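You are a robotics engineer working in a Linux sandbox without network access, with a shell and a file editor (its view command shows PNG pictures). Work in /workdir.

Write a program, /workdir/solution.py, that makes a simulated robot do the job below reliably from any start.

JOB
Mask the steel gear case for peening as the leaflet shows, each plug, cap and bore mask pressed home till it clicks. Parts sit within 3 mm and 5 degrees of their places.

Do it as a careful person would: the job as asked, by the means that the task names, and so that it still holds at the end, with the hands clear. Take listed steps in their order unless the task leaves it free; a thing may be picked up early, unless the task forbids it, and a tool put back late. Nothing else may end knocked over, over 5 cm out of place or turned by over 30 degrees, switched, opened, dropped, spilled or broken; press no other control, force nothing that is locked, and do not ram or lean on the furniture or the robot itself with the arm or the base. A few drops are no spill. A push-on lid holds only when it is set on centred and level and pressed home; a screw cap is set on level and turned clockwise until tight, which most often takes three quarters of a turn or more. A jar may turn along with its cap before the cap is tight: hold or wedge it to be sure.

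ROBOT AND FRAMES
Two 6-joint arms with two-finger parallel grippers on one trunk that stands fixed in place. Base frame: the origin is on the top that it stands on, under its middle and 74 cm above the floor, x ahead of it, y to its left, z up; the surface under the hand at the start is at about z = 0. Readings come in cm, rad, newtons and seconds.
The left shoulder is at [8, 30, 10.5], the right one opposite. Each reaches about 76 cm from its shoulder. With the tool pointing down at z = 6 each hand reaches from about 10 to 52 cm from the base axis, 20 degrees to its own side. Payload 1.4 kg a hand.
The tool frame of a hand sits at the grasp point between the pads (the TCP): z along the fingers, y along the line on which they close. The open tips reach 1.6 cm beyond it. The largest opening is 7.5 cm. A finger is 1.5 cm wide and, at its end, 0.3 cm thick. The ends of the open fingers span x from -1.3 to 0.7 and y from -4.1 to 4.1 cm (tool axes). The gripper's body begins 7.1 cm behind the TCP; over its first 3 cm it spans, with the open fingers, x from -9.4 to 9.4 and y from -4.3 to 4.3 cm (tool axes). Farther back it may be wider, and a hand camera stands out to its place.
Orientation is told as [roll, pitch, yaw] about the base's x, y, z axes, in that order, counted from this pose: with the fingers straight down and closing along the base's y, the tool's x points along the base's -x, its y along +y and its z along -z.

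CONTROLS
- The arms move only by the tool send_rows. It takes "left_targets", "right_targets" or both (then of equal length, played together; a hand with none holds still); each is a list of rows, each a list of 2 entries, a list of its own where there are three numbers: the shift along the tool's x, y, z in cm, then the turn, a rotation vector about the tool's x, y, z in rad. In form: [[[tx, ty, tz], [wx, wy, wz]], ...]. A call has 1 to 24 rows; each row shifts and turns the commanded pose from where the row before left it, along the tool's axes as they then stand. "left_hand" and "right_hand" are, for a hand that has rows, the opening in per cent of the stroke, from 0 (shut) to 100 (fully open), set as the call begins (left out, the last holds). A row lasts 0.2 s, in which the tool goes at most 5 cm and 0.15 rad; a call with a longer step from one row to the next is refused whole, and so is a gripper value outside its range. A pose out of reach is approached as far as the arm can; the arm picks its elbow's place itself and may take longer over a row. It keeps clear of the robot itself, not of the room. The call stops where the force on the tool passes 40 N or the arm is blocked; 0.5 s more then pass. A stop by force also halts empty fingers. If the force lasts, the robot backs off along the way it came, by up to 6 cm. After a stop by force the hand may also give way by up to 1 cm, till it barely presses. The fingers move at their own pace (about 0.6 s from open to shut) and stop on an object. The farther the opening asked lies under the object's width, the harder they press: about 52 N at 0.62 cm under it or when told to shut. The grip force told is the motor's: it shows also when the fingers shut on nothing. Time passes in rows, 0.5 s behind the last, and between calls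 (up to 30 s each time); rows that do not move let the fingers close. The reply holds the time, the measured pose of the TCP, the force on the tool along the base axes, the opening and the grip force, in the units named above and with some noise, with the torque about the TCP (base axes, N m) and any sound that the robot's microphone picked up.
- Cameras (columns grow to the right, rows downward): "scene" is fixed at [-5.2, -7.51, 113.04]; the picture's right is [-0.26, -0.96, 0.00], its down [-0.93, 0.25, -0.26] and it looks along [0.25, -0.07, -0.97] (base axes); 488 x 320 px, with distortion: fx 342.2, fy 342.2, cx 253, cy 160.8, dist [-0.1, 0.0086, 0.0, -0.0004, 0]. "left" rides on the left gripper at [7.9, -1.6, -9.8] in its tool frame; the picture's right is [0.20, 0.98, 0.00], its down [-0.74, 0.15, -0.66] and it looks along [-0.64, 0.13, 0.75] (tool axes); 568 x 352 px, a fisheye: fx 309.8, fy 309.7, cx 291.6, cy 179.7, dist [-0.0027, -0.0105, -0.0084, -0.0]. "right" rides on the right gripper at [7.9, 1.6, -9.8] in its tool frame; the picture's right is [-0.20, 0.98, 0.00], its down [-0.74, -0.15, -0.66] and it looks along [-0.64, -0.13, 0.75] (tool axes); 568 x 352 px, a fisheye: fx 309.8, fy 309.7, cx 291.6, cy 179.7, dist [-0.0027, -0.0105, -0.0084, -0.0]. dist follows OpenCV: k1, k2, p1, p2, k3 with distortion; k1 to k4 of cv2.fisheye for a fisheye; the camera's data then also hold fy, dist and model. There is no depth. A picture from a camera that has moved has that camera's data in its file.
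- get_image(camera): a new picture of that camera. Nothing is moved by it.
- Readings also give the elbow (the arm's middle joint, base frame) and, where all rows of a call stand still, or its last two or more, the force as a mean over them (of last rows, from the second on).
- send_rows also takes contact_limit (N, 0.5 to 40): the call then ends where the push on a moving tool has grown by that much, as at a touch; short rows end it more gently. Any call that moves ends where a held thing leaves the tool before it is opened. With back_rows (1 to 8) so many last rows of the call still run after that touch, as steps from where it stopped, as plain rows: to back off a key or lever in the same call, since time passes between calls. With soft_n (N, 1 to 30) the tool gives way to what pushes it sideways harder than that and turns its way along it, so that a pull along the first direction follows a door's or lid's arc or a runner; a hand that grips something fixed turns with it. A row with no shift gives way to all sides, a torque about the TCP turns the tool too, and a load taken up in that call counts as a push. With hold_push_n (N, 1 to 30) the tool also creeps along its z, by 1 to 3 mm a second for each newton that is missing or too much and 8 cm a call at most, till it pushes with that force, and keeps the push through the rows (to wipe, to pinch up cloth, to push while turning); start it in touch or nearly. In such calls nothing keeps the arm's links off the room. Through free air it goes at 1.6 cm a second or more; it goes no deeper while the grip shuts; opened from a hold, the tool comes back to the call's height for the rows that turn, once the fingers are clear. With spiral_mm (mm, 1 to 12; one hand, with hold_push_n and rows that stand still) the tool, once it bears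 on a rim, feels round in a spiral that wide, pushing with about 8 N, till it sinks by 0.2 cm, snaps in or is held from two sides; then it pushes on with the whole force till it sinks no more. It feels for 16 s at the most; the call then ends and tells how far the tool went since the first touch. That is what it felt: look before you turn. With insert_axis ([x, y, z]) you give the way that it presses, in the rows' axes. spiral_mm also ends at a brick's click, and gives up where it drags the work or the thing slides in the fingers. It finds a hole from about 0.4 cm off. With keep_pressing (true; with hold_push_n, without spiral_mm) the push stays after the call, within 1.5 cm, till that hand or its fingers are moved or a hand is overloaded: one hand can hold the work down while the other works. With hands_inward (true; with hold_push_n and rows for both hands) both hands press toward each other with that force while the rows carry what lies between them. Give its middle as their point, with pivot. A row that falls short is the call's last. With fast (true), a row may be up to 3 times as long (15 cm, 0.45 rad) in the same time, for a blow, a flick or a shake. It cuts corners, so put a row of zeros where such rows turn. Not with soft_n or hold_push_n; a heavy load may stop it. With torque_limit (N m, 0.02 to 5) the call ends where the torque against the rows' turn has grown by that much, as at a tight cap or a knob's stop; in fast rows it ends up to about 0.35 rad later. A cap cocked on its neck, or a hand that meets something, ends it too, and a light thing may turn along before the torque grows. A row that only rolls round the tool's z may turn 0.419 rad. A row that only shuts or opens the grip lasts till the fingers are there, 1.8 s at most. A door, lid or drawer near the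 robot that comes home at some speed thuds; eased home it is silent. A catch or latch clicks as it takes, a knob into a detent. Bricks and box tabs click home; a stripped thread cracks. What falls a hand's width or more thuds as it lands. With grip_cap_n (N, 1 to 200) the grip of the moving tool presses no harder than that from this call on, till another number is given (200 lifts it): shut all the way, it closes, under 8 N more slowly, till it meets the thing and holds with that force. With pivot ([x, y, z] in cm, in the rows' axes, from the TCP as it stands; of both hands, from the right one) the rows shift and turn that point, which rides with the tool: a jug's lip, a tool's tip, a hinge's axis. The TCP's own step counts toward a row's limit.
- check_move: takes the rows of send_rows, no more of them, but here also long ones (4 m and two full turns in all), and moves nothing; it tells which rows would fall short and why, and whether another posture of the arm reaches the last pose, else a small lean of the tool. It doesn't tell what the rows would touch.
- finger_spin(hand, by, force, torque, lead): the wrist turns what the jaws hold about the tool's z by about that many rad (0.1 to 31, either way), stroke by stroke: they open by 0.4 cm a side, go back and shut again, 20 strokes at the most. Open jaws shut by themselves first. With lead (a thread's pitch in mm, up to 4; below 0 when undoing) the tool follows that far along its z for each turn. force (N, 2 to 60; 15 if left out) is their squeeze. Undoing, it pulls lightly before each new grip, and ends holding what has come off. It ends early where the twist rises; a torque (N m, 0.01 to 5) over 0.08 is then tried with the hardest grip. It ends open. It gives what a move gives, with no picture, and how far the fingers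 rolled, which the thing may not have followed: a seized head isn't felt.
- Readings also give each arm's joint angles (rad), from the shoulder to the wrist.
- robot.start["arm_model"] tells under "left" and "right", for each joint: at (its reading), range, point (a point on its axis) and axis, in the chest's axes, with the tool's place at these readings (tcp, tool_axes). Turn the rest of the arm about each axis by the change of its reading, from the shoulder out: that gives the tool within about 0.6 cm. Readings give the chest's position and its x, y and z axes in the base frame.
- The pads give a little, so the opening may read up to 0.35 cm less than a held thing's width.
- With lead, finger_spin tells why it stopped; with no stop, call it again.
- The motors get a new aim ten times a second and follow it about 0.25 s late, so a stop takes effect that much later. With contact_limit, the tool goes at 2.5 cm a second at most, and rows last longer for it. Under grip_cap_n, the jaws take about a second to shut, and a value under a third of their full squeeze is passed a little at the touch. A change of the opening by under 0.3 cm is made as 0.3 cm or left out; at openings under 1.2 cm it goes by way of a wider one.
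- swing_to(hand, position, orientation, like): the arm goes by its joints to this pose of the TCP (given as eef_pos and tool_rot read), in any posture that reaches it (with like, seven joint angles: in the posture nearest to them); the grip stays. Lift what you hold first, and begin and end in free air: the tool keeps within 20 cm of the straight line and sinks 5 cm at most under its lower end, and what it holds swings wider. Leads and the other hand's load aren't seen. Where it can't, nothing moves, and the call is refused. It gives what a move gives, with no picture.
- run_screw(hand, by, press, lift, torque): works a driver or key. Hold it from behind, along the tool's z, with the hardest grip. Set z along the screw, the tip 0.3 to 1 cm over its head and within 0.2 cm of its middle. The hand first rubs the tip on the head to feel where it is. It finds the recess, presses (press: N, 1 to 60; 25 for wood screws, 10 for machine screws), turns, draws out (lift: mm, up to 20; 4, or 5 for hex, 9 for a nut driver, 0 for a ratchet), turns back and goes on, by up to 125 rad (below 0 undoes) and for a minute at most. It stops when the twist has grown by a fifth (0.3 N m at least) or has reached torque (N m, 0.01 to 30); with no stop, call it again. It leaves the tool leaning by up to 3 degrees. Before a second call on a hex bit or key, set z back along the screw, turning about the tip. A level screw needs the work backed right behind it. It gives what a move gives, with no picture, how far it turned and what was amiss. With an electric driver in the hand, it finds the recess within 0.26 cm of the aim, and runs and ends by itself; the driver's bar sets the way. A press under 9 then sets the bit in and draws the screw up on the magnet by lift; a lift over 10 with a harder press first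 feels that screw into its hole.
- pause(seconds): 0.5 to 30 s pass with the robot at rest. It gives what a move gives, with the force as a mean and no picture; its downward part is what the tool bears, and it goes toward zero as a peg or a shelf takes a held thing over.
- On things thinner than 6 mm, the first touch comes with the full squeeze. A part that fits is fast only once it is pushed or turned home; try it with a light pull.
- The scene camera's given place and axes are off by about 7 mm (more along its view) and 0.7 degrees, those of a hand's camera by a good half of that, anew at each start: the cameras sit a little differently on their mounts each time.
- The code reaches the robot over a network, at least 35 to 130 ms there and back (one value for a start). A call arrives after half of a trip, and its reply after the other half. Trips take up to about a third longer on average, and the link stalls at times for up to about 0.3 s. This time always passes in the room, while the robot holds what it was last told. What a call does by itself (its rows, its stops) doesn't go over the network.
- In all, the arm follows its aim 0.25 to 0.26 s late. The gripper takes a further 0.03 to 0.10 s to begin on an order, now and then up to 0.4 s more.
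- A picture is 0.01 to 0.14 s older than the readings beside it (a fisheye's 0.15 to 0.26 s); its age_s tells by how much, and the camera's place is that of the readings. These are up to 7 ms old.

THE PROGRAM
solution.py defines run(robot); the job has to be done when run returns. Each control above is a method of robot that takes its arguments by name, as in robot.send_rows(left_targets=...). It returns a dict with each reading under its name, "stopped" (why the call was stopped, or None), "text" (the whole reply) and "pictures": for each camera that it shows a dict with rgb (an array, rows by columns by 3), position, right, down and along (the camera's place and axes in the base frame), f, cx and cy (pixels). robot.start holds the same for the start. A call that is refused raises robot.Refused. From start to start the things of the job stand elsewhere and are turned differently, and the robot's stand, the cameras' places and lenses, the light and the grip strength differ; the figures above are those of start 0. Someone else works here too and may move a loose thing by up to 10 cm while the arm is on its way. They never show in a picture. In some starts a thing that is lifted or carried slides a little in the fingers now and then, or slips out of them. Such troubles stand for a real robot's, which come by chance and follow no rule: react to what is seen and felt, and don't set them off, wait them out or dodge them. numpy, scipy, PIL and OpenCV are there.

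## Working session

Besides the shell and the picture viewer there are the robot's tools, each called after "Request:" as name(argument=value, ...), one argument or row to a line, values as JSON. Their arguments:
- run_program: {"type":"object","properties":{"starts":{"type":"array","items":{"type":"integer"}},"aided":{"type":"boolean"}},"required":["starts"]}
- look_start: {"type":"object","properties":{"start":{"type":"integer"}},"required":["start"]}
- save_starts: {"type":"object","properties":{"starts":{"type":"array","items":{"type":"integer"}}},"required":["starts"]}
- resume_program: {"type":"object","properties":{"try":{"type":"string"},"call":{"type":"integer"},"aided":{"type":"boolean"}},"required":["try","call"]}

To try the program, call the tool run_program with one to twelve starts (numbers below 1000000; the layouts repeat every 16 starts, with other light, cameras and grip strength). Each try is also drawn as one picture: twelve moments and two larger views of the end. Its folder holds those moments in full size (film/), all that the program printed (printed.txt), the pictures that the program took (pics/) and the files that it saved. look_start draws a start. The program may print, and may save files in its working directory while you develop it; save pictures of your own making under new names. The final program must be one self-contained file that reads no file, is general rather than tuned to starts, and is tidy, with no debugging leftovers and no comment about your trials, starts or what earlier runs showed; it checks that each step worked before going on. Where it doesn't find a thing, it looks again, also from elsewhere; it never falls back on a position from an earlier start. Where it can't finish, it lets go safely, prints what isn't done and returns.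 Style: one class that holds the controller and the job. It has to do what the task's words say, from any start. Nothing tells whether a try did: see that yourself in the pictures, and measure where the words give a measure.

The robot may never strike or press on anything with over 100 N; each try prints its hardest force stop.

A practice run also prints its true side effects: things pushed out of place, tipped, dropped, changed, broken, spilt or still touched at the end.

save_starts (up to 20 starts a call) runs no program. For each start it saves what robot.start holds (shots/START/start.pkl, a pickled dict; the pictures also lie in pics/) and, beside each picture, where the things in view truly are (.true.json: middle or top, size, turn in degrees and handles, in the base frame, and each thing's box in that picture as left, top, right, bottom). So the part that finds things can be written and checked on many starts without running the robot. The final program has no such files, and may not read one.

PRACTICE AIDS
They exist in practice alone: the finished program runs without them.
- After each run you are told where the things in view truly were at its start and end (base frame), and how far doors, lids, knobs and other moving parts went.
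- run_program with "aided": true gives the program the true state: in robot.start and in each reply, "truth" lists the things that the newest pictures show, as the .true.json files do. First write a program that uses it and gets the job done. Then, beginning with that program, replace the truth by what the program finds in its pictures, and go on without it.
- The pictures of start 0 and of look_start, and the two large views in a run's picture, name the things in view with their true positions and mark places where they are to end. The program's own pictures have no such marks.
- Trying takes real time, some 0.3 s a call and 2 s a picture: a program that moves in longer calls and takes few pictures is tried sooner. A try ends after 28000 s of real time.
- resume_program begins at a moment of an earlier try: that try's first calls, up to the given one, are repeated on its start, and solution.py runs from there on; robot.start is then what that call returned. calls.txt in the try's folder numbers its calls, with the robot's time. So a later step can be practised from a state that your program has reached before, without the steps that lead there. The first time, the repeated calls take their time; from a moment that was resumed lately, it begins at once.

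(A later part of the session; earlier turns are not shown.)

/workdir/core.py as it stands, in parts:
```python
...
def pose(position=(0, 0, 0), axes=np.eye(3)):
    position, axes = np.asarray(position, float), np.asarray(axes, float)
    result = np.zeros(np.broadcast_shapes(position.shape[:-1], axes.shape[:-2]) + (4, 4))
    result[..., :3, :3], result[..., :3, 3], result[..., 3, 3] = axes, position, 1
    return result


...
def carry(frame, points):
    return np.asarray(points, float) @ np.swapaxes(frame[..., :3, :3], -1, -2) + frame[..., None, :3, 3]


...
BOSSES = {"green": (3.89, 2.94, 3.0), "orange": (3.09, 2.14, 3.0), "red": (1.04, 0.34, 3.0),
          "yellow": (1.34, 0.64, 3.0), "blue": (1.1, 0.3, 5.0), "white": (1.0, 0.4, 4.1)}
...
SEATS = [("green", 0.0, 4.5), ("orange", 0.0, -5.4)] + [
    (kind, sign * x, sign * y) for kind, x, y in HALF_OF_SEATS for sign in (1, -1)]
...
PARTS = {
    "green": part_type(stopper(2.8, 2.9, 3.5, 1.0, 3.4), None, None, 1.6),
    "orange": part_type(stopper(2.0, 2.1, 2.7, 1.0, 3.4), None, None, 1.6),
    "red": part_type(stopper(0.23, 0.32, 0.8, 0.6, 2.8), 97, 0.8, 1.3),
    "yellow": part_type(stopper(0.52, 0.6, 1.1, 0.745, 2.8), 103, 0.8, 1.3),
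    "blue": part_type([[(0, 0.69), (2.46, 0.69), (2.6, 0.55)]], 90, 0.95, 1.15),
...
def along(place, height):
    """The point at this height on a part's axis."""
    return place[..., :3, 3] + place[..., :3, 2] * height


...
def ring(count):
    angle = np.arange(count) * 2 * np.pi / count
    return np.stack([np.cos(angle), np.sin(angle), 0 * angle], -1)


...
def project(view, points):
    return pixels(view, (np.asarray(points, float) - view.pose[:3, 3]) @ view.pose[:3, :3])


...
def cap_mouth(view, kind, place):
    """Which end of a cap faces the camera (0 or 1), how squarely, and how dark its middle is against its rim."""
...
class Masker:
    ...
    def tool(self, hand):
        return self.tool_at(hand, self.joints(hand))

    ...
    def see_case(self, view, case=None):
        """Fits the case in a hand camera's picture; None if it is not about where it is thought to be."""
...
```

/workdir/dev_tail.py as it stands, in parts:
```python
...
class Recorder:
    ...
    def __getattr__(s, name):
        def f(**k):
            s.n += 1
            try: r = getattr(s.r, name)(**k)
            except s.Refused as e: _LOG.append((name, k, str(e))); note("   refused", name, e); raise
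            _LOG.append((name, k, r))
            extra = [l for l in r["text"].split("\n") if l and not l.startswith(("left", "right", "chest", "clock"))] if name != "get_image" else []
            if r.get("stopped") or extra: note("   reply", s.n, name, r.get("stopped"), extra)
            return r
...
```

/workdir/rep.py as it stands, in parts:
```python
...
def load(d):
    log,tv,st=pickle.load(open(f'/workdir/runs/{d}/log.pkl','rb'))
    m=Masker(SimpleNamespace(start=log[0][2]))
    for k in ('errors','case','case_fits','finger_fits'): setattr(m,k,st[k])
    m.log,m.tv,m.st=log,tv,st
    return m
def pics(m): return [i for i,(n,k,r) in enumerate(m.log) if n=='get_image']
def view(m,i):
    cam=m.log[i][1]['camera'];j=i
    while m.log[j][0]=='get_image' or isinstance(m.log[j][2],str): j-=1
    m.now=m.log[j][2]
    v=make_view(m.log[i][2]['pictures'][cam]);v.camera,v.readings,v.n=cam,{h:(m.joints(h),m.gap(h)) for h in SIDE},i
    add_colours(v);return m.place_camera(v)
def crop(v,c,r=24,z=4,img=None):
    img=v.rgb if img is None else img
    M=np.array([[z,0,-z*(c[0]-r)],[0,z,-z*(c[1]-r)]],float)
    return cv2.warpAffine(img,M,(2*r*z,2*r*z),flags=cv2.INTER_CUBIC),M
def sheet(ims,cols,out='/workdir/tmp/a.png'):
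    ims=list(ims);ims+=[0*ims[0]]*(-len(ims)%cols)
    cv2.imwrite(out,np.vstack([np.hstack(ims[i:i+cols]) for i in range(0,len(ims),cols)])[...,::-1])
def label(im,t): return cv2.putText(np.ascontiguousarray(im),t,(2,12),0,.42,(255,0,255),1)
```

```bash
cd /workdir && for s in 0 3 4; do echo "== $s"; grep "^\[\|!!\|reply\|refused\|shut\|pressed" runs/012_start$s/notes.txt | grep -v "dip\|advance" | sed 's/ real=[0-9]*//; s/array//' | cut -c1-110 | awk '{printf "%s; ", $0} /!!|pressed/{print ""}' | sed 's/  */ /g'; done
```

```text
== 0
[0 t=0] calibrate; [41 t=45] sweep; [67 t=70] examine ('green', ([20.13, 14.67, 1.2 ])); [71 t=74] pick ('green', ([19.54, 15.26, 1.86])); shut right 1.89 9.7; [90 t=98] fit right; !! the large bore mask does not lie in the fingers as it should; 
[93 t=102] let_go; [93 t=102] put_down right; [98 t=108] pick ('green', ([18. , 14. , 1.7])); shut right 1.87 10.2; [106 t=116] fit right; !! the large bore mask does not lie in the fingers as it should; 
[109 t=119] let_go; [109 t=119] put_down right; [114 t=125] pick ('green', ([20. , 16. , 1.7])); shut right 1.89 10.9; [124 t=136] fit right; reply 149 send_rows None ['heard: snap']; pressed True calls 1 [ 0.05 -0.06 -1.04] F [-1.4, 0.5, 12.19] [1.2, 0.2, 15.5] 2.07; 
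[153 t=191] examine ('orange', ([ 17.4 , -70.48, 1.2 ])); !! no small bore mask where one seemed to be; 
[161 t=198] let_go; [164 t=201] examine ('orange', ([ 19.46, -69.07, 1.2 ])); [167 t=203] pick ('orange', ([ 17.24, -70.35, 2.11])); shut right 2.07 11.0; [185 t=224] fit right; reply 223 send_rows None ['heard: snap']; pressed True calls 2 [ 0.2 0.01 -1.4 ] F [-3.99, 0.41, 24.1] [-5.4, 1.9, 25.4] 2.07; 
[227 t=312] examine ('red', ([ 15.46, -20.49, 0.8 ])); [231 t=315] pick ('red', ([ 15.22, -20.13, 0.65])); shut right 1.06 20.3; [248 t=336] put_down right; [253 t=341] pick ('red', ([16. , -4. , 0.77])); shut left 0.55 8.3; [267 t=358] pass_on left; shut right 1.06 11.7; [282 t=376] fit right; reply 298 send_rows None ['heard: snap']; pressed True calls 1 [ 0.07 -0. -1.2 ] F [0.21, 0.04, 9.02] [-0.7, -0.8, 13.1] 1.03; 
[302 t=408] examine ('yellow', ([ 47.49, -63.58, 1.1 ])); [306 t=412] pick ('yellow', ([ 48.07, -63.63, 0.97])); shut right 1.03 19.1; [324 t=433] put_down right; [331 t=441] pick ('yellow', ([14. , -2. , 1.02])); shut left 1.06 9.9; [345 t=458] pass_on left; shut right 1.56 10.0; [362 t=476] fit right; reply 403 send_rows None ['heard: snap']; pressed True calls 1 [-0.23 -0.08 -1.15] F [1.47, 0.62, 11.82] [1.6, 0.1, 15.8] 1.32; 
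[407 t=570] examine ('blue', ([39.46, 14.69, 0.69])); [411 t=574] pick ('blue', ([38.96, 14.8 , 0.46])); shut left 1.01 8.7; [432 t=599] pass_on left; !! the blue cap is held the wrong way round; 
[441 t=608] let_go; [443 t=611] put_down left; [443 t=611] examine ('blue', ([ 16.37, -29.46, 0.69])); [448 t=616] pick ('blue', ([ 16.51, -29.46, 0.51])); shut right 0.88 19.5; [458 t=627] put_down right; [464 t=634] pick ('blue', ([18. , 8. , 0.69])); reply 465 send_rows None ['heard: thud, thud, thud, thud']; reply 466 swing_to None ['heard: thud']; shut left 0.99 13.5; [480 t=652] pass_on left; shut right 1.32 10.9; [497 t=671] fit right; !! the blue cap does not find its seat; 
[671 t=1062] let_go; [672 t=1064] put_down right; reply 675 send_rows stopped in row 1 (right hand): the force on the tool changed by as much as was asked; t; [677 t=1070] pick ('blue', ([18. , 16. , 1.3])); shut right 1.03 9.0; [685 t=1079] fit right; !! the blue cap does not find its seat; 
[883 t=1522] let_go; [884 t=1523] put_down right; [889 t=1529] examine ('white', ([31.19, 21.9 , 1.6 ])); [893 t=1533] pick ('white', ([30.74, 22.01, 0.97])); shut left 1.1 11.2; [911 t=1555] put_down left; [916 t=1561] pick ('white', ([16. , -2. , 0.9])); shut right 1.19 8.2; [928 t=1577] fit right; pressed False calls 3 [-0.11 0.1 -1.17] F [-3.78, 5.72, 28.48] [-3.1, 5.1, 28.7] 0.75; 
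== 3
[0 t=0] calibrate; [39 t=44] sweep; [67 t=70] examine ('green', ([24.01, 15.51, 1.2 ])); [71 t=74] pick ('green', ([23.16, 14.92, 1.51])); !! lost sight of a large bore mask; 
[77 t=81] let_go; [77 t=81] examine ('green', ([23.16, 14.92, 1.51])); [83 t=88] pick ('green', ([24.03, 14.84, 1.78])); shut right 1.86 10.3; [103 t=113] fit right; !! the large bore mask does not lie in the fingers as it should; 
[106 t=115] let_go; [106 t=115] put_down right; [113 t=123] pick ('green', ([14. , -8. , 1.7])); shut right 1.86 10.7; [121 t=133] fit right; !! the large bore mask does not lie in the fingers as it should; 
[125 t=136] let_go; [125 t=136] put_down right; [131 t=144] examine ('orange', ([ 37.34, -45.1 , 1.2 ])); !! no small bore mask where one seemed to be; 
[139 t=152] let_go; [142 t=154] sweep; [174 t=184] examine ('orange', ([ 36.46, -45.58, 1.2 ])); [181 t=191] pick ('orange', ([ 37.4 , -45.38, 1.89])); shut right 2.05 12.1; [197 t=213] fit right; reply 223 send_rows None ['heard: snap']; pressed True calls 2 [ 0.12 0.13 -1.36] F [-2.66, 0.42, 23.9] [-2.5, -0.1, 26.1] 2.01; 
[227 t=265] examine ('red', ([ 33.67, -51.3 , 0.8 ])); [231 t=268] pick ('red', ([ 33.32, -51.78, 0.74])); shut right 0.57 8.3; [250 t=291] put_down right; reply 255 send_rows stopped in row 1 (right hand): the force on the tool changed by as much as was asked; t; [257 t=299] pick ('red', ([20. , 14. , 0.77])); shut left 0.53 9.7; [267 t=312] pass_on left; shut right 1.06 13.7; [283 t=329] fit right; reply 324 send_rows None ['heard: snap']; pressed True calls 1 [ 0.05 -0.03 -1.09] F [0.45, 0.0, 10.08] [0.6, 0.6, 13.7] 1.03; 
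[328 t=418] examine ('yellow', ([26.2 , 23.16, 1.1 ])); [333 t=423] pick ('yellow', ([25.36, 22.66, 0.7 ])); shut left 1.1 8.2; [353 t=447] pass_on left; shut right 1.6 8.7; [370 t=465] fit right; !! the yellow plug does not lie in the fingers as it should; 
[374 t=469] let_go; [374 t=469] put_down right; refused swing_to it found no way there; nothing moved; [383 t=488] pick ('yellow', ([20. , 14. , 1.41])); shut right 1.41 9.6; [391 t=497] put_down right; !! no free spot for a yellow plug; 
[391 t=497] let_go; [391 t=497] put_down right; [391 t=497] examine ('yellow', ([42.76, -8.48, 1.1 ])); refused swing_to it found no way there; nothing moved; [400 t=512] pick ('yellow', ([42.46, -8.86, 0.92])); shut left 1.06 21.7; [412 t=527] pass_on left; refused swing_to it found no way there; nothing moved; reply 420 send_rows None ['heard: thud']; shut right 1.41 14.5; [433 t=558] fit right; reply 460 send_rows None ['heard: snap']; pressed True calls 1 [-0.1 0.05 -1.11] F [0.62, 0.06, 11.4] [0.6, -0.9, 14.9] 1.33; 
[464 t=619] examine ('blue', ([ 43.41, -24.65, 0.69])); [468 t=623] pick ('blue', ([ 43.19, -24.61, 0.59])); shut right 0.91 13.3; [485 t=643] put_down right; reply 489 send_rows stopped in row 1 (right hand): the force on the tool changed by as much as was asked; t; [491 t=650] pick ('blue', ([20. , 14. , 0.69])); shut left 0.95 11.9; [503 t=665] pass_on left; shut right 1.25 8.1; [520 t=683] fit right; !! the blue cap does not lie in the fingers as it should; 
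[523 t=686] let_go; [524 t=687] put_down right; [529 t=693] pick ('blue', ([18. , 14. , 1.3])); shut right 1.03 7.9; [537 t=702] fit right; pressed False calls 3 [ 0.02 0.09 -1.04] F [-1.02, 0.76, 26.71] [-2.9, 1.8, 27.7] 0.72; 
 reply 595 send_rows stopped in row 1 (right hand): the force on the tool passed its limit at 40 N (the read; reply 596 send_rows None ['stops so far: 1, the hardest at 40 N']; [596 t=829] examine ('white', ([ 19.15, -64.24, 1.6 ])); reply 597 swing_to None ['stops so far: 1, the hardest at 40 N']; reply 598 swing_to None ['stops so far: 1, the hardest at 40 N']; reply 599 pause None ['stops so far: 1, the hardest at 40 N']; [600 t=833] pick ('white', ([ 18.69, -64.33, 0.81])); reply 601 send_rows None ['stops so far: 1, the hardest at 40 N']; reply 602 swing_to None ['stops so far: 1, the hardest at 40 N']; reply 603 pause None ['stops so far: 1, the hardest at 40 N']; reply 605 send_rows None ['stops so far: 1, the hardest at 40 N']; reply 606 send_rows None ['stops so far: 1, the hardest at 40 N']; reply 607 send_rows None ['stops so far: 1, the hardest at 40 N']; reply 608 send_rows None ['stops so far: 1, the hardest at 40 N']; reply 609 send_rows None ['stops so far: 1, the hardest at 40 N']; shut right 0.0 2.8; !! the right hand shut on nothing; 
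[609 t=844] let_go; reply 610 send_rows None ['stops so far: 1, the hardest at 40 N']; [610 t=845] examine ('white', ([19.22, 5.15, 1.6 ])); reply 611 swing_to None ['stops so far: 1, the hardest at 40 N']; reply 612 swing_to None ['stops so far: 1, the hardest at 40 N']; reply 613 pause None ['stops so far: 1, the hardest at 40 N']; [614 t=849] pick ('white', ([18.67, 4.81, 1. ])); reply 615 send_rows None ['stops so far: 1, the hardest at 40 N']; reply 616 swing_to None ['stops so far: 1, the hardest at 40 N']; reply 617 swing_to None ['stops so far: 1, the hardest at 40 N']; reply 618 swing_to None ['stops so far: 1, the hardest at 40 N']; reply 619 pause None ['stops so far: 1, the hardest at 40 N']; reply 621 send_rows None ['stops so far: 1, the hardest at 40 N']; reply 622 send_rows None ['stops so far: 1, the hardest at 40 N']; reply 623 send_rows None ['stops so far: 1, the hardest at 40 N']; shut right 1.14 9.3; reply 624 send_rows None ['stops so far: 1, the hardest at 40 N']; reply 625 pause None ['stops so far: 1, the hardest at 40 N']; reply 626 send_rows None ['stops so far: 1, the hardest at 40 N']; reply 627 pause None ['stops so far: 1, the hardest at 40 N']; reply 628 send_rows None ['stops so far: 1, the hardest at 40 N']; reply 629 pause None ['stops so far: 1, the hardest at 40 N']; reply 630 send_rows None ['stops so far: 1, the hardest at 40 N']; reply 631 pause None ['stops so far: 1, the hardest at 40 N']; reply 632 send_rows None ['stops so far: 1, the hardest at 40 N']; [632 t=872] fit right; reply 633 swing_to None ['stops so far: 1, the hardest at 40 N']; reply 634 swing_to None ['stops so far: 1, the hardest at 40 N']; reply 635 pause None ['stops so far: 1, the hardest at 40 N']; reply 637 send_rows None ['stops so far: 1, the hardest at 40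 N']; reply 638 send_rows None ['stops so far: 1, the hardest at 40 N']; reply 639 send_rows None ['stops so far: 1, the hardest at 40 N']; reply 640 send_rows None ['stops so far: 1, the hardest at 40 N']; reply 641 send_rows None ['stops so far: 1, the hardest at 40 N']; reply 642 pause None ['stops so far: 1, the hardest at 40 N']; reply 644 send_rows None ['stops so far: 1, the hardest at 40 N']; reply 645 send_rows None ['stops so far: 1, the hardest at 40 N']; reply 646 send_rows None ['stops so far: 1, the hardest at 40 N']; reply 647 send_rows None ['stops so far: 1, the hardest at 40 N']; reply 648 send_rows None ['stops so far: 1, the hardest at 40 N']; reply 649 pause None ['stops so far: 1, the hardest at 40 N']; reply 651 send_rows None ['stops so far: 1, the hardest at 40 N']; reply 652 send_rows None ['stops so far: 1, the hardest at 40 N']; reply 653 send_rows None ['stops so far: 1, the hardest at 40 N']; reply 654 send_rows None ['stops so far: 1, the hardest at 40 N']; reply 655 send_rows None ['stops so far: 1, the hardest at 40 N']; reply 656 pause None ['stops so far: 1, the hardest at 40 N']; reply 658 send_rows None ['stops so far: 1, the hardest at 40 N']; reply 659 send_rows None ['stops so far: 1, the hardest at 40 N']; reply 660 send_rows None ['stops so far: 1, the hardest at 40 N']; reply 661 send_rows None ['stops so far: 1, the hardest at 40 N']; reply 662 send_rows None ['stops so far: 1, the hardest at 40 N']; reply 663 pause None ['stops so far: 1, the hardest at 40 N']; reply 665 send_rows None ['stops so far: 1, the hardest at 40 N']; reply 666 pause None ['stops so far: 1, the hardest at 40 N']; reply 668 send_rows None ['stops so far: 1, the hardest at 40 N']; reply 669 send_rows None ['stops so far: 1, the hardest at 40 N']; reply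 670 pause None ['stops so far: 1, the hardest at 40 N']; reply 672 send_rows None ['stops so far: 1, the hardest at 40 N']; reply 673 send_rows None ['stops so far: 1, the hardest at 40 N']; reply 674 pause None ['stops so far: 1, the hardest at 40 N']; reply 676 send_rows None ['stops so far: 1, the hardest at 40 N']; reply 677 send_rows None ['stops so far: 1, the hardest at 40 N']; reply 678 pause None ['stops so far: 1, the hardest at 40 N']; reply 680 send_rows None ['stops so far: 1, the hardest at 40 N']; reply 681 send_rows None ['stops so far: 1, the hardest at 40 N']; reply 682 send_rows None ['stops so far: 1, the hardest at 40 N']; reply 683 send_rows None ['stops so far: 1, the hardest at 40 N']; reply 684 send_rows None ['stops so far: 1, the hardest at 40 N']; reply 685 pause None ['stops so far: 1, the hardest at 40 N']; reply 687 send_rows None ['stops so far: 1, the hardest at 40 N']; reply 688 send_rows None ['stops so far: 1, the hardest at 40 N']; reply 689 send_rows None ['stops so far: 1, the hardest at 40 N']; reply 690 send_rows None ['stops so far: 1, the hardest at 40 N']; reply 691 send_rows None ['stops so far: 1, the hardest at 40 N']; reply 692 pause None ['stops so far: 1, the hardest at 40 N']; reply 694 send_rows None ['stops so far: 1, the hardest at 40 N']; reply 695 send_rows None ['stops so far: 1, the hardest at 40 N']; reply 696 send_rows None ['stops so far: 1, the hardest at 40 N']; reply 697 send_rows None ['stops so far: 1, the hardest at 40 N']; reply 698 pause None ['stops so far: 1, the hardest at 40 N']; reply 700 send_rows None ['stops so far: 1, the hardest at 40 N']; reply 701 send_rows None ['stops so far: 1, the hardest at 40 N']; reply 702 send_rows None ['stops so far: 1, the hardest at 40 N']; reply 703 send_rows None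 ['stops so far: 1, the hardest at 40 N']; reply 704 send_rows None ['stops so far: 1, the hardest at 40 N']; reply 705 pause None ['stops so far: 1, the hardest at 40 N']; reply 707 send_rows None ['stops so far: 1, the hardest at 40 N']; reply 708 pause None ['stops so far: 1, the hardest at 40 N']; reply 710 send_rows None ['stops so far: 1, the hardest at 40 N']; reply 711 send_rows None ['stops so far: 1, the hardest at 40 N']; reply 712 pause None ['stops so far: 1, the hardest at 40 N']; reply 714 send_rows None ['stops so far: 1, the hardest at 40 N']; reply 715 send_rows None ['stops so far: 1, the hardest at 40 N']; reply 716 send_rows None ['stops so far: 1, the hardest at 40 N']; reply 717 send_rows None ['stops so far: 1, the hardest at 40 N']; reply 718 send_rows None ['stops so far: 1, the hardest at 40 N']; reply 719 pause None ['stops so far: 1, the hardest at 40 N']; reply 721 send_rows None ['stops so far: 1, the hardest at 40 N']; reply 722 send_rows None ['stops so far: 1, the hardest at 40 N']; reply 723 send_rows None ['stops so far: 1, the hardest at 40 N']; reply 724 send_rows None ['stops so far: 1, the hardest at 40 N']; reply 725 pause None ['stops so far: 1, the hardest at 40 N']; reply 727 send_rows None ['stops so far: 1, the hardest at 40 N']; reply 728 send_rows None ['stops so far: 1, the hardest at 40 N']; reply 729 send_rows None ['stops so far: 1, the hardest at 40 N']; reply 730 send_rows None ['stops so far: 1, the hardest at 40 N']; reply 731 send_rows None ['stops so far: 1, the hardest at 40 N']; reply 732 pause None ['stops so far: 1, the hardest at 40 N']; reply 734 send_rows None ['stops so far: 1, the hardest at 40 N']; reply 735 send_rows None ['stops so far: 1, the hardest at 40 N']; reply 736 pause None ['stops so far: 1,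 the hardest at 40 N']; reply 738 send_rows None ['stops so far: 1, the hardest at 40 N']; reply 739 send_rows None ['stops so far: 1, the hardest at 40 N']; reply 740 send_rows None ['stops so far: 1, the hardest at 40 N']; reply 741 send_rows None ['stops so far: 1, the hardest at 40 N']; reply 742 send_rows None ['stops so far: 1, the hardest at 40 N']; reply 743 pause None ['stops so far: 1, the hardest at 40 N']; reply 745 send_rows None ['stops so far: 1, the hardest at 40 N']; reply 746 send_rows None ['stops so far: 1, the hardest at 40 N']; reply 747 send_rows None ['stops so far: 1, the hardest at 40 N']; reply 748 send_rows None ['stops so far: 1, the hardest at 40 N']; reply 749 pause None ['stops so far: 1, the hardest at 40 N']; reply 751 send_rows None ['stops so far: 1, the hardest at 40 N']; reply 752 send_rows None ['stops so far: 1, the hardest at 40 N']; reply 753 pause None ['stops so far: 1, the hardest at 40 N']; reply 755 send_rows None ['stops so far: 1, the hardest at 40 N']; reply 756 send_rows None ['stops so far: 1, the hardest at 40 N']; reply 757 send_rows None ['stops so far: 1, the hardest at 40 N']; reply 758 send_rows None ['stops so far: 1, the hardest at 40 N']; reply 759 send_rows None ['stops so far: 1, the hardest at 40 N']; reply 760 send_rows None ['stops so far: 1, the hardest at 40 N']; reply 761 pause None ['stops so far: 1, the hardest at 40 N']; reply 763 send_rows None ['stops so far: 1, the hardest at 40 N']; reply 764 send_rows None ['stops so far: 1, the hardest at 40 N']; reply 765 send_rows None ['stops so far: 1, the hardest at 40 N']; reply 766 send_rows None ['stops so far: 1, the hardest at 40 N']; reply 767 pause None ['stops so far: 1, the hardest at 40 N']; reply 769 send_rows None ['stops so far: 1, the hardest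 at 40 N']; reply 770 send_rows None ['stops so far: 1, the hardest at 40 N']; reply 771 pause None ['stops so far: 1, the hardest at 40 N']; reply 773 send_rows None ['stops so far: 1, the hardest at 40 N']; reply 774 send_rows None ['stops so far: 1, the hardest at 40 N']; reply 775 send_rows None ['stops so far: 1, the hardest at 40 N']; reply 776 send_rows None ['stops so far: 1, the hardest at 40 N']; reply 777 send_rows None ['stops so far: 1, the hardest at 40 N']; reply 778 pause None ['stops so far: 1, the hardest at 40 N']; reply 780 send_rows None ['stops so far: 1, the hardest at 40 N']; reply 781 send_rows None ['stops so far: 1, the hardest at 40 N']; reply 782 pause None ['stops so far: 1, the hardest at 40 N']; reply 784 send_rows None ['stops so far: 1, the hardest at 40 N']; reply 785 send_rows None ['stops so far: 1, the hardest at 40 N']; reply 786 send_rows None ['stops so far: 1, the hardest at 40 N']; reply 787 send_rows None ['stops so far: 1, the hardest at 40 N']; reply 788 send_rows None ['stops so far: 1, the hardest at 40 N']; reply 789 pause None ['stops so far: 1, the hardest at 40 N']; reply 791 send_rows None ['stops so far: 1, the hardest at 40 N']; reply 792 send_rows None ['stops so far: 1, the hardest at 40 N']; reply 793 pause None ['stops so far: 1, the hardest at 40 N']; reply 795 send_rows None ['stops so far: 1, the hardest at 40 N']; !! the white cap does not find its seat; 
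< truncated 3597 characters >s so far: 1, the hardest at 40 N']; reply 856 send_rows None ['stops so far: 1, the hardest at 40 N']; reply 857 pause None ['stops so far: 1, the hardest at 40 N']; reply 859 send_rows None ['stops so far: 1, the hardest at 40 N']; reply 860 pause None ['stops so far: 1, the hardest at 40 N']; reply 862 send_rows None ['stops so far: 1, the hardest at 40 N']; reply 863 send_rows None ['stops so far: 1, the hardest at 40 N']; reply 864 send_rows None ['stops so far: 1, the hardest at 40 N']; reply 865 send_rows None ['stops so far: 1, the hardest at 40 N']; reply 866 pause None ['stops so far: 1, the hardest at 40 N']; reply 868 send_rows None ['stops so far: 1, the hardest at 40 N']; reply 869 pause None ['stops so far: 1, the hardest at 40 N']; reply 871 send_rows None ['stops so far: 1, the hardest at 40 N']; reply 872 pause None ['stops so far: 1, the hardest at 40 N']; reply 874 send_rows None ['stops so far: 1, the hardest at 40 N']; reply 875 send_rows None ['stops so far: 1, the hardest at 40 N']; reply 876 pause None ['stops so far: 1, the hardest at 40 N']; reply 878 send_rows None ['stops so far: 1, the hardest at 40 N']; reply 879 send_rows None ['stops so far: 1, the hardest at 40 N']; reply 880 send_rows None ['stops so far: 1, the hardest at 40 N']; reply 881 send_rows None ['stops so far: 1, the hardest at 40 N']; reply 882 send_rows None ['stops so far: 1, the hardest at 40 N']; reply 883 send_rows None ['stops so far: 1, the hardest at 40 N']; reply 884 pause None ['stops so far: 1, the hardest at 40 N']; reply 886 send_rows None ['stops so far: 1, the hardest at 40 N']; reply 887 send_rows None ['stops so far: 1, the hardest at 40 N']; reply 888 send_rows None ['stops so far: 1, the hardest at 40 N']; reply 889 send_rows None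 ['stops so far: 1, the hardest at 40 N']; reply 890 pause None ['stops so far: 1, the hardest at 40 N']; reply 892 send_rows None ['stops so far: 1, the hardest at 40 N']; reply 893 pause None ['stops so far: 1, the hardest at 40 N']; reply 895 send_rows None ['stops so far: 1, the hardest at 40 N']; reply 896 send_rows None ['stops so far: 1, the hardest at 40 N']; reply 897 send_rows None ['stops so far: 1, the hardest at 40 N']; reply 898 send_rows None ['stops so far: 1, the hardest at 40 N']; reply 899 pause None ['stops so far: 1, the hardest at 40 N']; reply 901 send_rows None ['stops so far: 1, the hardest at 40 N']; reply 902 send_rows None ['stops so far: 1, the hardest at 40 N']; reply 903 pause None ['stops so far: 1, the hardest at 40 N']; reply 905 send_rows None ['stops so far: 1, the hardest at 40 N']; reply 906 send_rows None ['stops so far: 1, the hardest at 40 N']; reply 907 pause None ['stops so far: 1, the hardest at 40 N']; reply 909 send_rows None ['stops so far: 1, the hardest at 40 N']; reply 910 send_rows None ['stops so far: 1, the hardest at 40 N']; reply 911 send_rows None ['stops so far: 1, the hardest at 40 N']; reply 912 send_rows None ['stops so far: 1, the hardest at 40 N']; reply 913 send_rows None ['stops so far: 1, the hardest at 40 N']; reply 914 pause None ['stops so far: 1, the hardest at 40 N']; reply 916 send_rows None ['stops so far: 1, the hardest at 40 N']; reply 917 send_rows None ['stops so far: 1, the hardest at 40 N']; reply 918 send_rows None ['stops so far: 1, the hardest at 40 N']; reply 919 send_rows None ['stops so far: 1, the hardest at 40 N']; reply 920 pause None ['stops so far: 1, the hardest at 40 N']; reply 922 send_rows None ['stops so far: 1, the hardest at 40 N']; reply 923 send_rows None ['stops so far: 1,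 the hardest at 40 N']; reply 924 send_rows None ['stops so far: 1, the hardest at 40 N']; reply 925 pause None ['stops so far: 1, the hardest at 40 N']; reply 927 send_rows None ['stops so far: 1, the hardest at 40 N']; reply 928 send_rows None ['stops so far: 1, the hardest at 40 N']; reply 929 send_rows None ['stops so far: 1, the hardest at 40 N']; reply 930 send_rows None ['stops so far: 1, the hardest at 40 N']; reply 931 pause None ['stops so far: 1, the hardest at 40 N']; reply 933 send_rows None ['stops so far: 1, the hardest at 40 N']; reply 934 send_rows None ['stops so far: 1, the hardest at 40 N']; reply 935 send_rows None ['stops so far: 1, the hardest at 40 N']; reply 936 send_rows None ['stops so far: 1, the hardest at 40 N']; reply 937 pause None ['stops so far: 1, the hardest at 40 N']; reply 939 send_rows None ['stops so far: 1, the hardest at 40 N']; reply 940 send_rows None ['stops so far: 1, the hardest at 40 N']; reply 941 pause None ['stops so far: 1, the hardest at 40 N']; reply 943 send_rows None ['stops so far: 1, the hardest at 40 N']; reply 944 send_rows None ['stops so far: 1, the hardest at 40 N']; reply 945 send_rows None ['stops so far: 1, the hardest at 40 N']; reply 946 send_rows None ['stops so far: 1, the hardest at 40 N']; reply 947 send_rows None ['stops so far: 1, the hardest at 40 N']; reply 948 pause None ['stops so far: 1, the hardest at 40 N']; reply 950 send_rows None ['stops so far: 1, the hardest at 40 N']; reply 951 send_rows None ['stops so far: 1, the hardest at 40 N']; reply 952 pause None ['stops so far: 1, the hardest at 40 N']; reply 954 send_rows None ['stops so far: 1, the hardest at 40 N']; reply 955 send_rows None ['stops so far: 1, the hardest at 40 N']; reply 956 send_rows None ['stops so far: 1, the hardest at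 40 N']; reply 957 send_rows None ['stops so far: 1, the hardest at 40 N']; reply 958 pause None ['stops so far: 1, the hardest at 40 N']; reply 960 send_rows None ['stops so far: 1, the hardest at 40 N']; reply 961 pause None ['stops so far: 1, the hardest at 40 N']; reply 963 send_rows None ['stops so far: 1, the hardest at 40 N']; reply 964 send_rows None ['stops so far: 1, the hardest at 40 N']; reply 965 send_rows None ['stops so far: 1, the hardest at 40 N']; reply 966 pause None ['stops so far: 1, the hardest at 40 N']; reply 968 send_rows None ['stops so far: 1, the hardest at 40 N']; reply 969 send_rows None ['stops so far: 1, the hardest at 40 N']; reply 970 pause None ['stops so far: 1, the hardest at 40 N']; reply 972 send_rows None ['stops so far: 1, the hardest at 40 N']; reply 973 send_rows None ['stops so far: 1, the hardest at 40 N']; reply 974 send_rows None ['stops so far: 1, the hardest at 40 N']; reply 975 send_rows None ['stops so far: 1, the hardest at 40 N']; reply 976 send_rows None ['stops so far: 1, the hardest at 40 N']; reply 977 pause None ['stops so far: 1, the hardest at 40 N']; reply 979 send_rows None ['stops so far: 1, the hardest at 40 N']; reply 980 send_rows None ['stops so far: 1, the hardest at 40 N']; reply 981 send_rows None ['stops so far: 1, the hardest at 40 N']; reply 982 send_rows None ['stops so far: 1, the hardest at 40 N']; reply 983 send_rows None ['stops so far: 1, the hardest at 40 N']; reply 984 pause None ['stops so far: 1, the hardest at 40 N']; reply 986 send_rows None ['stops so far: 1, the hardest at 40 N']; reply 987 send_rows None ['stops so far: 1, the hardest at 40 N']; reply 988 send_rows None ['stops so far: 1, the hardest at 40 N']; reply 989 send_rows None ['stops so far: 1, the hardest at 40 N']; reply 990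 pause None ['stops so far: 1, the hardest at 40 N']; reply 992 send_rows None ['stops so far: 1, the hardest at 40 N']; reply 993 send_rows None ['stops so far: 1, the hardest at 40 N']; reply 994 send_rows None ['stops so far: 1, the hardest at 40 N']; reply 995 pause None ['stops so far: 1, the hardest at 40 N']; reply 997 send_rows None ['stops so far: 1, the hardest at 40 N']; reply 998 send_rows None ['stops so far: 1, the hardest at 40 N']; reply 999 send_rows None ['stops so far: 1, the hardest at 40 N']; pressed False calls 3 [ 0.47 -0.23 -1.09] F [-10.22, 9.25, 30.49] [-10.0, 9.4, 29.7] 0.8; 
 reply 1000 pause None ['stops so far: 1, the hardest at 40 N']; reply 1002 send_rows stopped in row 1 (right hand): the force on the tool passed its limit at 40 N (the rea; reply 1003 send_rows None ['stops so far: 2, the hardest at 40 N']; reply 1004 swing_to None ['stops so far: 2, the hardest at 40 N']; == 4
[0 t=0] calibrate; [38 t=40] sweep; [64 t=64] examine ('green', ([45.54, 20.91, 1.2 ])); [68 t=68] pick ('green', ([46.33, 21.18, 1.63])); shut left 1.83 10.4; [87 t=91] put_down left; [93 t=98] pick ('green', ([14. , -8. , 1.7])); shut right 1.83 11.2; [104 t=112] fit right; !! the large bore mask does not lie in the fingers as it should; 
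[107 t=115] let_go; [107 t=115] put_down right; reply 111 send_rows stopped in row 1 (right hand): the force on the tool changed by as much as was asked; t; [113 t=122] pick ('green', ([14. , -8. , 1.7])); shut right 1.83 10.9; [123 t=133] fit right; reply 163 send_rows None ['heard: snap']; pressed True calls 2 [ 0.07 0.1 -1.12] F [-0.72, 0.11, 22.52] [-0.7, -2.0, 25.3] 2.03; 
[167 t=219] examine ('orange', ([ 20.89, -62.95, 1.2 ])); [176 t=228] pick ('orange', ([ 20.98, -62.89, 1.95])); shut right 2.06 10.6; [192 t=247] fit right; reply 232 send_rows None ['heard: snap']; pressed True calls 2 [ 0.12 0.12 -1.32] F [-3.24, -1.05, 23.75] [-4.3, -1.1, 25.0] 2.06; 
[236 t=336] examine ('red', ([31.07, 25.05, 0.8 ])); reply 237 swing_to None ['heard: pop']; [241 t=341] pick ('red', ([31.34, 24.97, 0.66])); shut left 0.55 12.2; [257 t=361] pass_on left; shut right 1.22 13.6; [274 t=379] fit right; reply 311 send_rows None ['heard: snap']; pressed True calls 1 [-0.02 0.02 -1.3 ] F [1.51, 0.66, 11.31] [1.4, 1.4, 14.5] 1.04; 
 reply 315 send_rows stopped in row 3 (right hand): the held thing left the tool; the commanded pose is now ; [315 t=459] examine ('yellow', ([16.79, 28.18, 1.1 ])); [320 t=464] pick ('yellow', ([16.48, 28.6 , 0.71])); shut left 1.42 7.2; [338 t=485] put_down left; [344 t=491] pick ('yellow', ([30. , 30. , 1.02])); shut left 1.04 21.0; [354 t=503] pass_on left; shut right 1.42 10.0; [371 t=521] fit right; !! the yellow plug does not lie in the fingers as it should; 
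[375 t=525] let_go; [375 t=525] put_down right; [381 t=532] pick ('yellow', ([24. , 26. , 1.41])); !! lost sight of a yellow plug; 
[388 t=539] let_go; [388 t=539] examine ('yellow', ([18.01, 10.49, 1.1 ])); [391 t=541] pick ('yellow', ([17.58, 10.26, 0.75])); reply 392 send_rows None ['heard: thud']; shut right 1.04 23.2; [401 t=554] pass_on right; refused swing_to it found no way there; nothing moved; shut left 1.39 14.7; [418 t=581] fit left; reply 457 send_rows None ['heard: snap']; pressed True calls 1 [-0.11 0.02 -1.18] F [1.96, -2.65, 10.57] [0.5, -1.2, 12.3] 1.33; 
[461 t=672] examine ('blue', ([ 22.65, -29.04, 0.69])); reply 462 swing_to None ['heard: pop']; [467 t=678] pick ('blue', ([ 22.29, -29.02, 0.5 ])); shut right 0.0 23.5; !! the right hand shut on nothing; 
[477 t=688] let_go; [478 t=690] examine ('blue', ([42.75, 10.27, 0.69])); [482 t=693] pick ('blue', ([43.06, 10.11, 0.46])); !! no way to take a blue cap; 
[499 t=710] let_go; [499 t=710] examine ('blue', ([ 20.18, -25.62, 0.69])); [504 t=715] pick ('blue', ([ 19.99, -25.12, 0.55])); shut right 0.0 9.2; !! the right hand shut on nothing; 
[513 t=725] let_go; [514 t=726] examine ('white', ([51.32, 12.19, 1.6 ])); !! no white cap where one seemed to be; 
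[521 t=732] let_go; [521 t=732] examine ('white', ([ 20.57, -33.27, 1.6 ])); [527 t=738] pick ('white', ([ 20.13, -33.35, 0.9 ])); shut right 1.16 9.4; [545 t=760] fit right; pressed False calls 3 [ 0.19 0. -1.28] F [2.09, 0.14, 27.63] [1.2, -0.1, 27.8] 1.42; 
 reply 569 send_rows stopped in row 1 (right hand): the force on the tool passed its limit at 40 N (the read; reply 570 send_rows None ['stops so far: 1, the hardest at 40 N']; reply 571 swing_to None ['stops so far: 1, the hardest at 40 N']; reply 572 swing_to None ['stops so far: 1, the hardest at 40 N']; 
```

```bash
cd /workdir && sed -i 's/not l.startswith(("left", "right", "chest", "clock"))/not l.startswith(("left", "right", "chest", "clock", "stops so far"))/' dev_tail.py && cat > z1.py <<'E'
from rep import *
ims=[]
def at(d,ns,r=42):
    m=load(d)
    for n in ns:
        P=pics(m);n=min(P,key=lambda i:(i<n)*1000+abs(i-n));v=view(m,n)
        c=project(v,carry(v.tool,[[0.4,0,2.6]])[0]);g=(255*(v.rgb/255.)**0.6).astype(np.uint8)
        ims.append(label(cv2.resize(crop(v,c,r,4,g)[0],(300,300),interpolation=cv2.INTER_AREA),f'{d[9:]} {n}'))
at('012_start10',[469,472,481,484,678,681,685])
at('012_start0',[533,536,958,961,970,973])
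at('012_start4',[558,562,566])
at('012_start3',[547,550,584,588,593,667,670])
sheet(ims,6)
E
python3 z1.py
```

```text
(no output)
```

View /workdir/tmp/a.png

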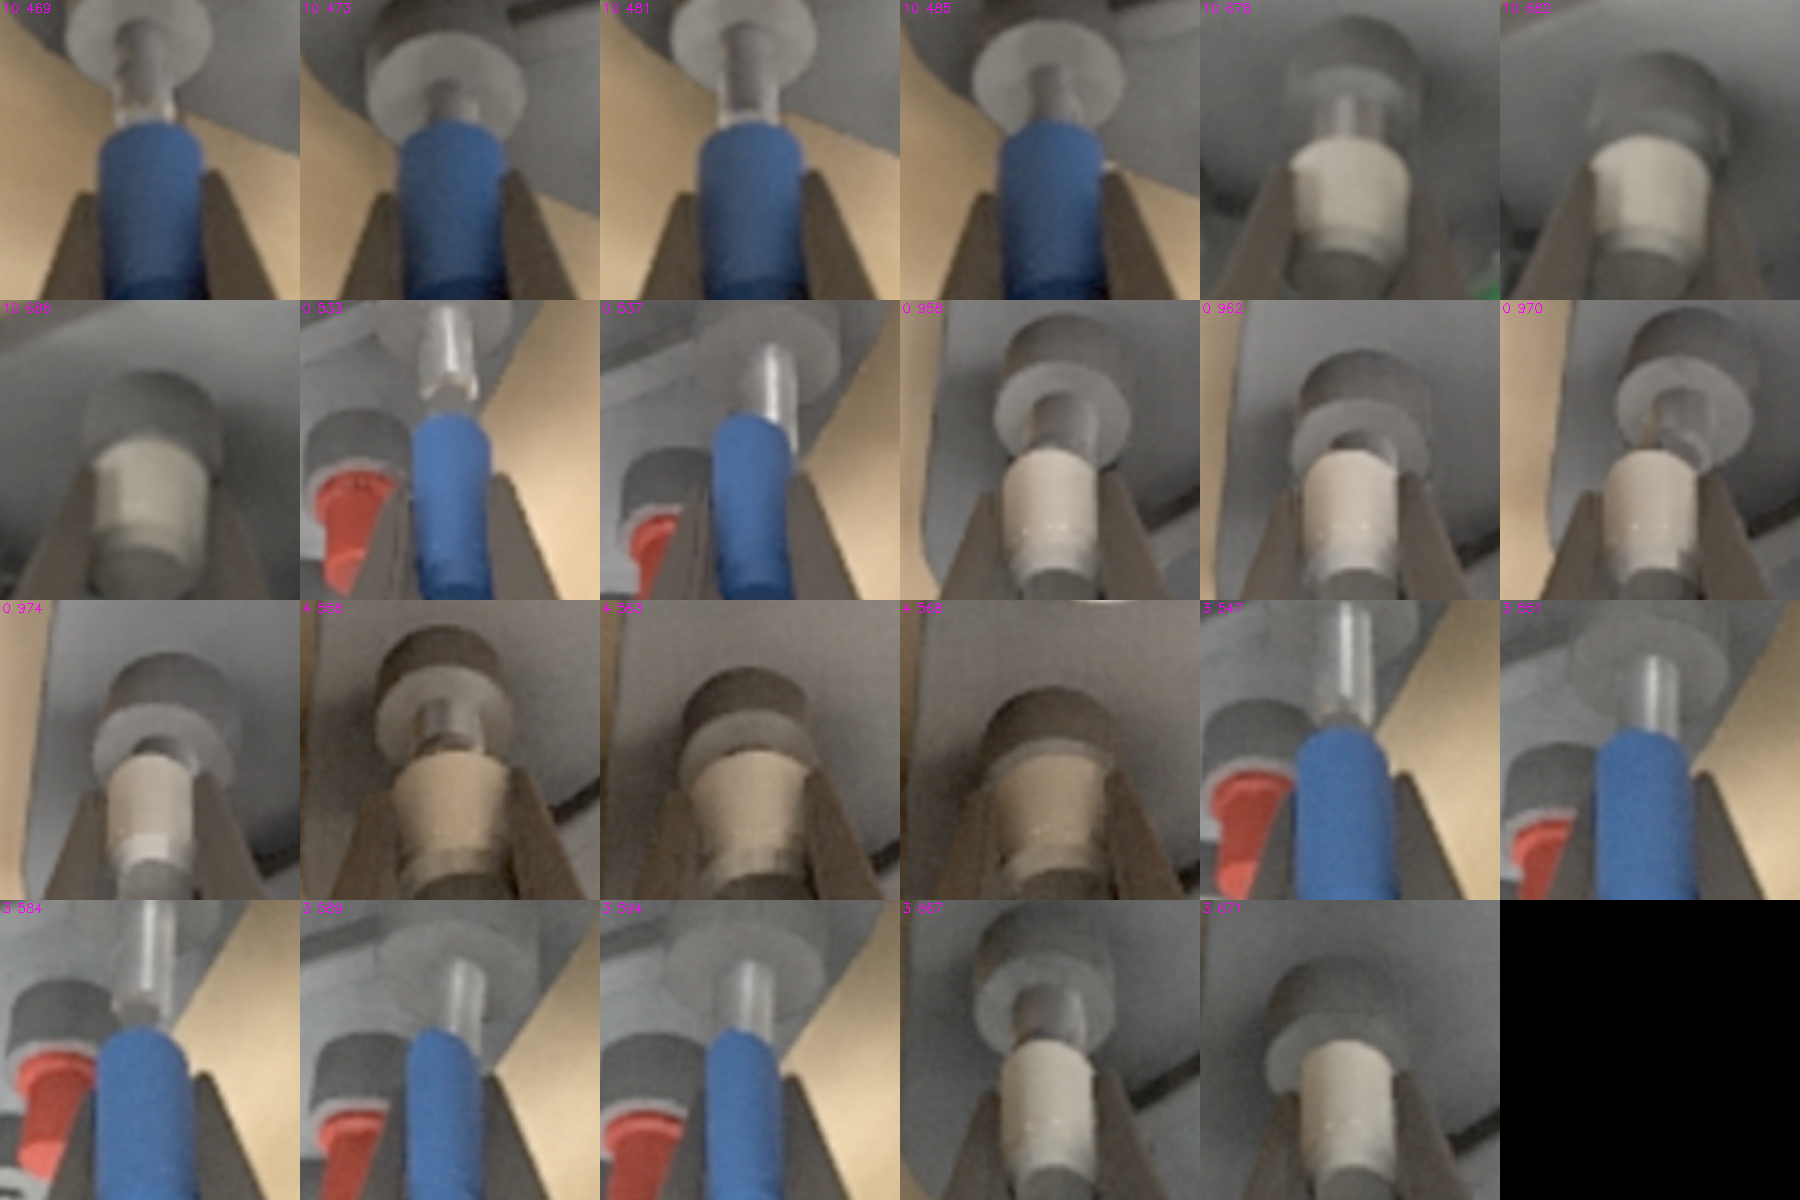

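```bash
cd /workdir && cat > z2.py <<'E'
from rep import *
import glob,json
ims=[]
for d in ('012_start0','012_start3','012_start4','012_start10'):
    m=load(d)
    for n,kind,vp,guess,fit,share,hands,spread,span in m.tv:
        if kind in('blue','white') and fit is not None and share>0.6:
            v=view(m,n);v.pose=vp;e,f,t=cap_mouth(v,kind,fit)
            if t<0.7 and f>0.45 and len(ims)<6:
                c=project(v,along(fit,e*PARTS[kind].length));g=(255*(v.rgb/255.)**0.6).astype(np.uint8)
                ims.append(label(crop(v,c,25,6,g)[0],f'{d[9:]} {n} d={np.linalg.norm(fit[:3,3]-vp[:3,3]):.1f}'))
ims=ims[:6]+[ims[0]*0]*(6-len(ims))
for d,ns in (('012_start10',(446,559,577,605,668)),('012_start0',(533,928+3)),('012_start4',(548,)),('012_start3',(540,584,635,640))):
    m=load(d)
    for n in ns:
        n=min(pics(m),key=lambda i:abs(i-n));v=view(m,n);f=m.see_case(v)
        if not f: continue
        C=v.pose@f.seen
        tops=[carry(C,[[x,y,BOSSES[k][2]]])[0] for k,x,y in SEATS if k in('blue','white')]
        p=min(tops,key=lambda p:np.linalg.norm(p-v.tool[:3,3]));g=(255*(v.rgb/255.)**0.6).astype(np.uint8)
        im,M=crop(v,project(v,p),25,6,g)
        for u in project(v,p+ring(16)*(0.3 if p[2]>4.6 else 0.4))@M[:,:2].T+M[:,2]: cv2.circle(im,tuple(int(round(x)) for x in u),1,(255,0,255),-1)
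        ims.append(label(im,f'{d[9:]} {n}'))
sheet(ims,6)
s={}
for f in glob.glob('shots/*/pics/*.true.json')+glob.glob('shots/*/*.true.json'):
    j=json.load(open(f))
    for t in (j if isinstance(j,list) else j.get('things',[])): s.setdefault(t['name'],t)
for k,t in list(s.items())[:14]: print(k,{a:b for a,b in t.items() if a in('size',)})
E
python3 z2.py
```

```text
large bore mask {'size': [7.0, 7.0, 3.4]}
small bore mask {'size': [5.4, 5.4, 3.4]}
red masking plug {'size': [1.6, 1.6, 2.8]}
yellow masking plug {'size': [2.2, 2.2, 2.8]}
blue masking cap {'size': [1.4, 1.4, 2.6]}
white masking cap {'size': [1.6, 1.6, 1.8]}
leaflet {'size': [42.0, 19.3, 26.5]}
steel gear case {'size': [27.2, 16.8, 5.0]}
```

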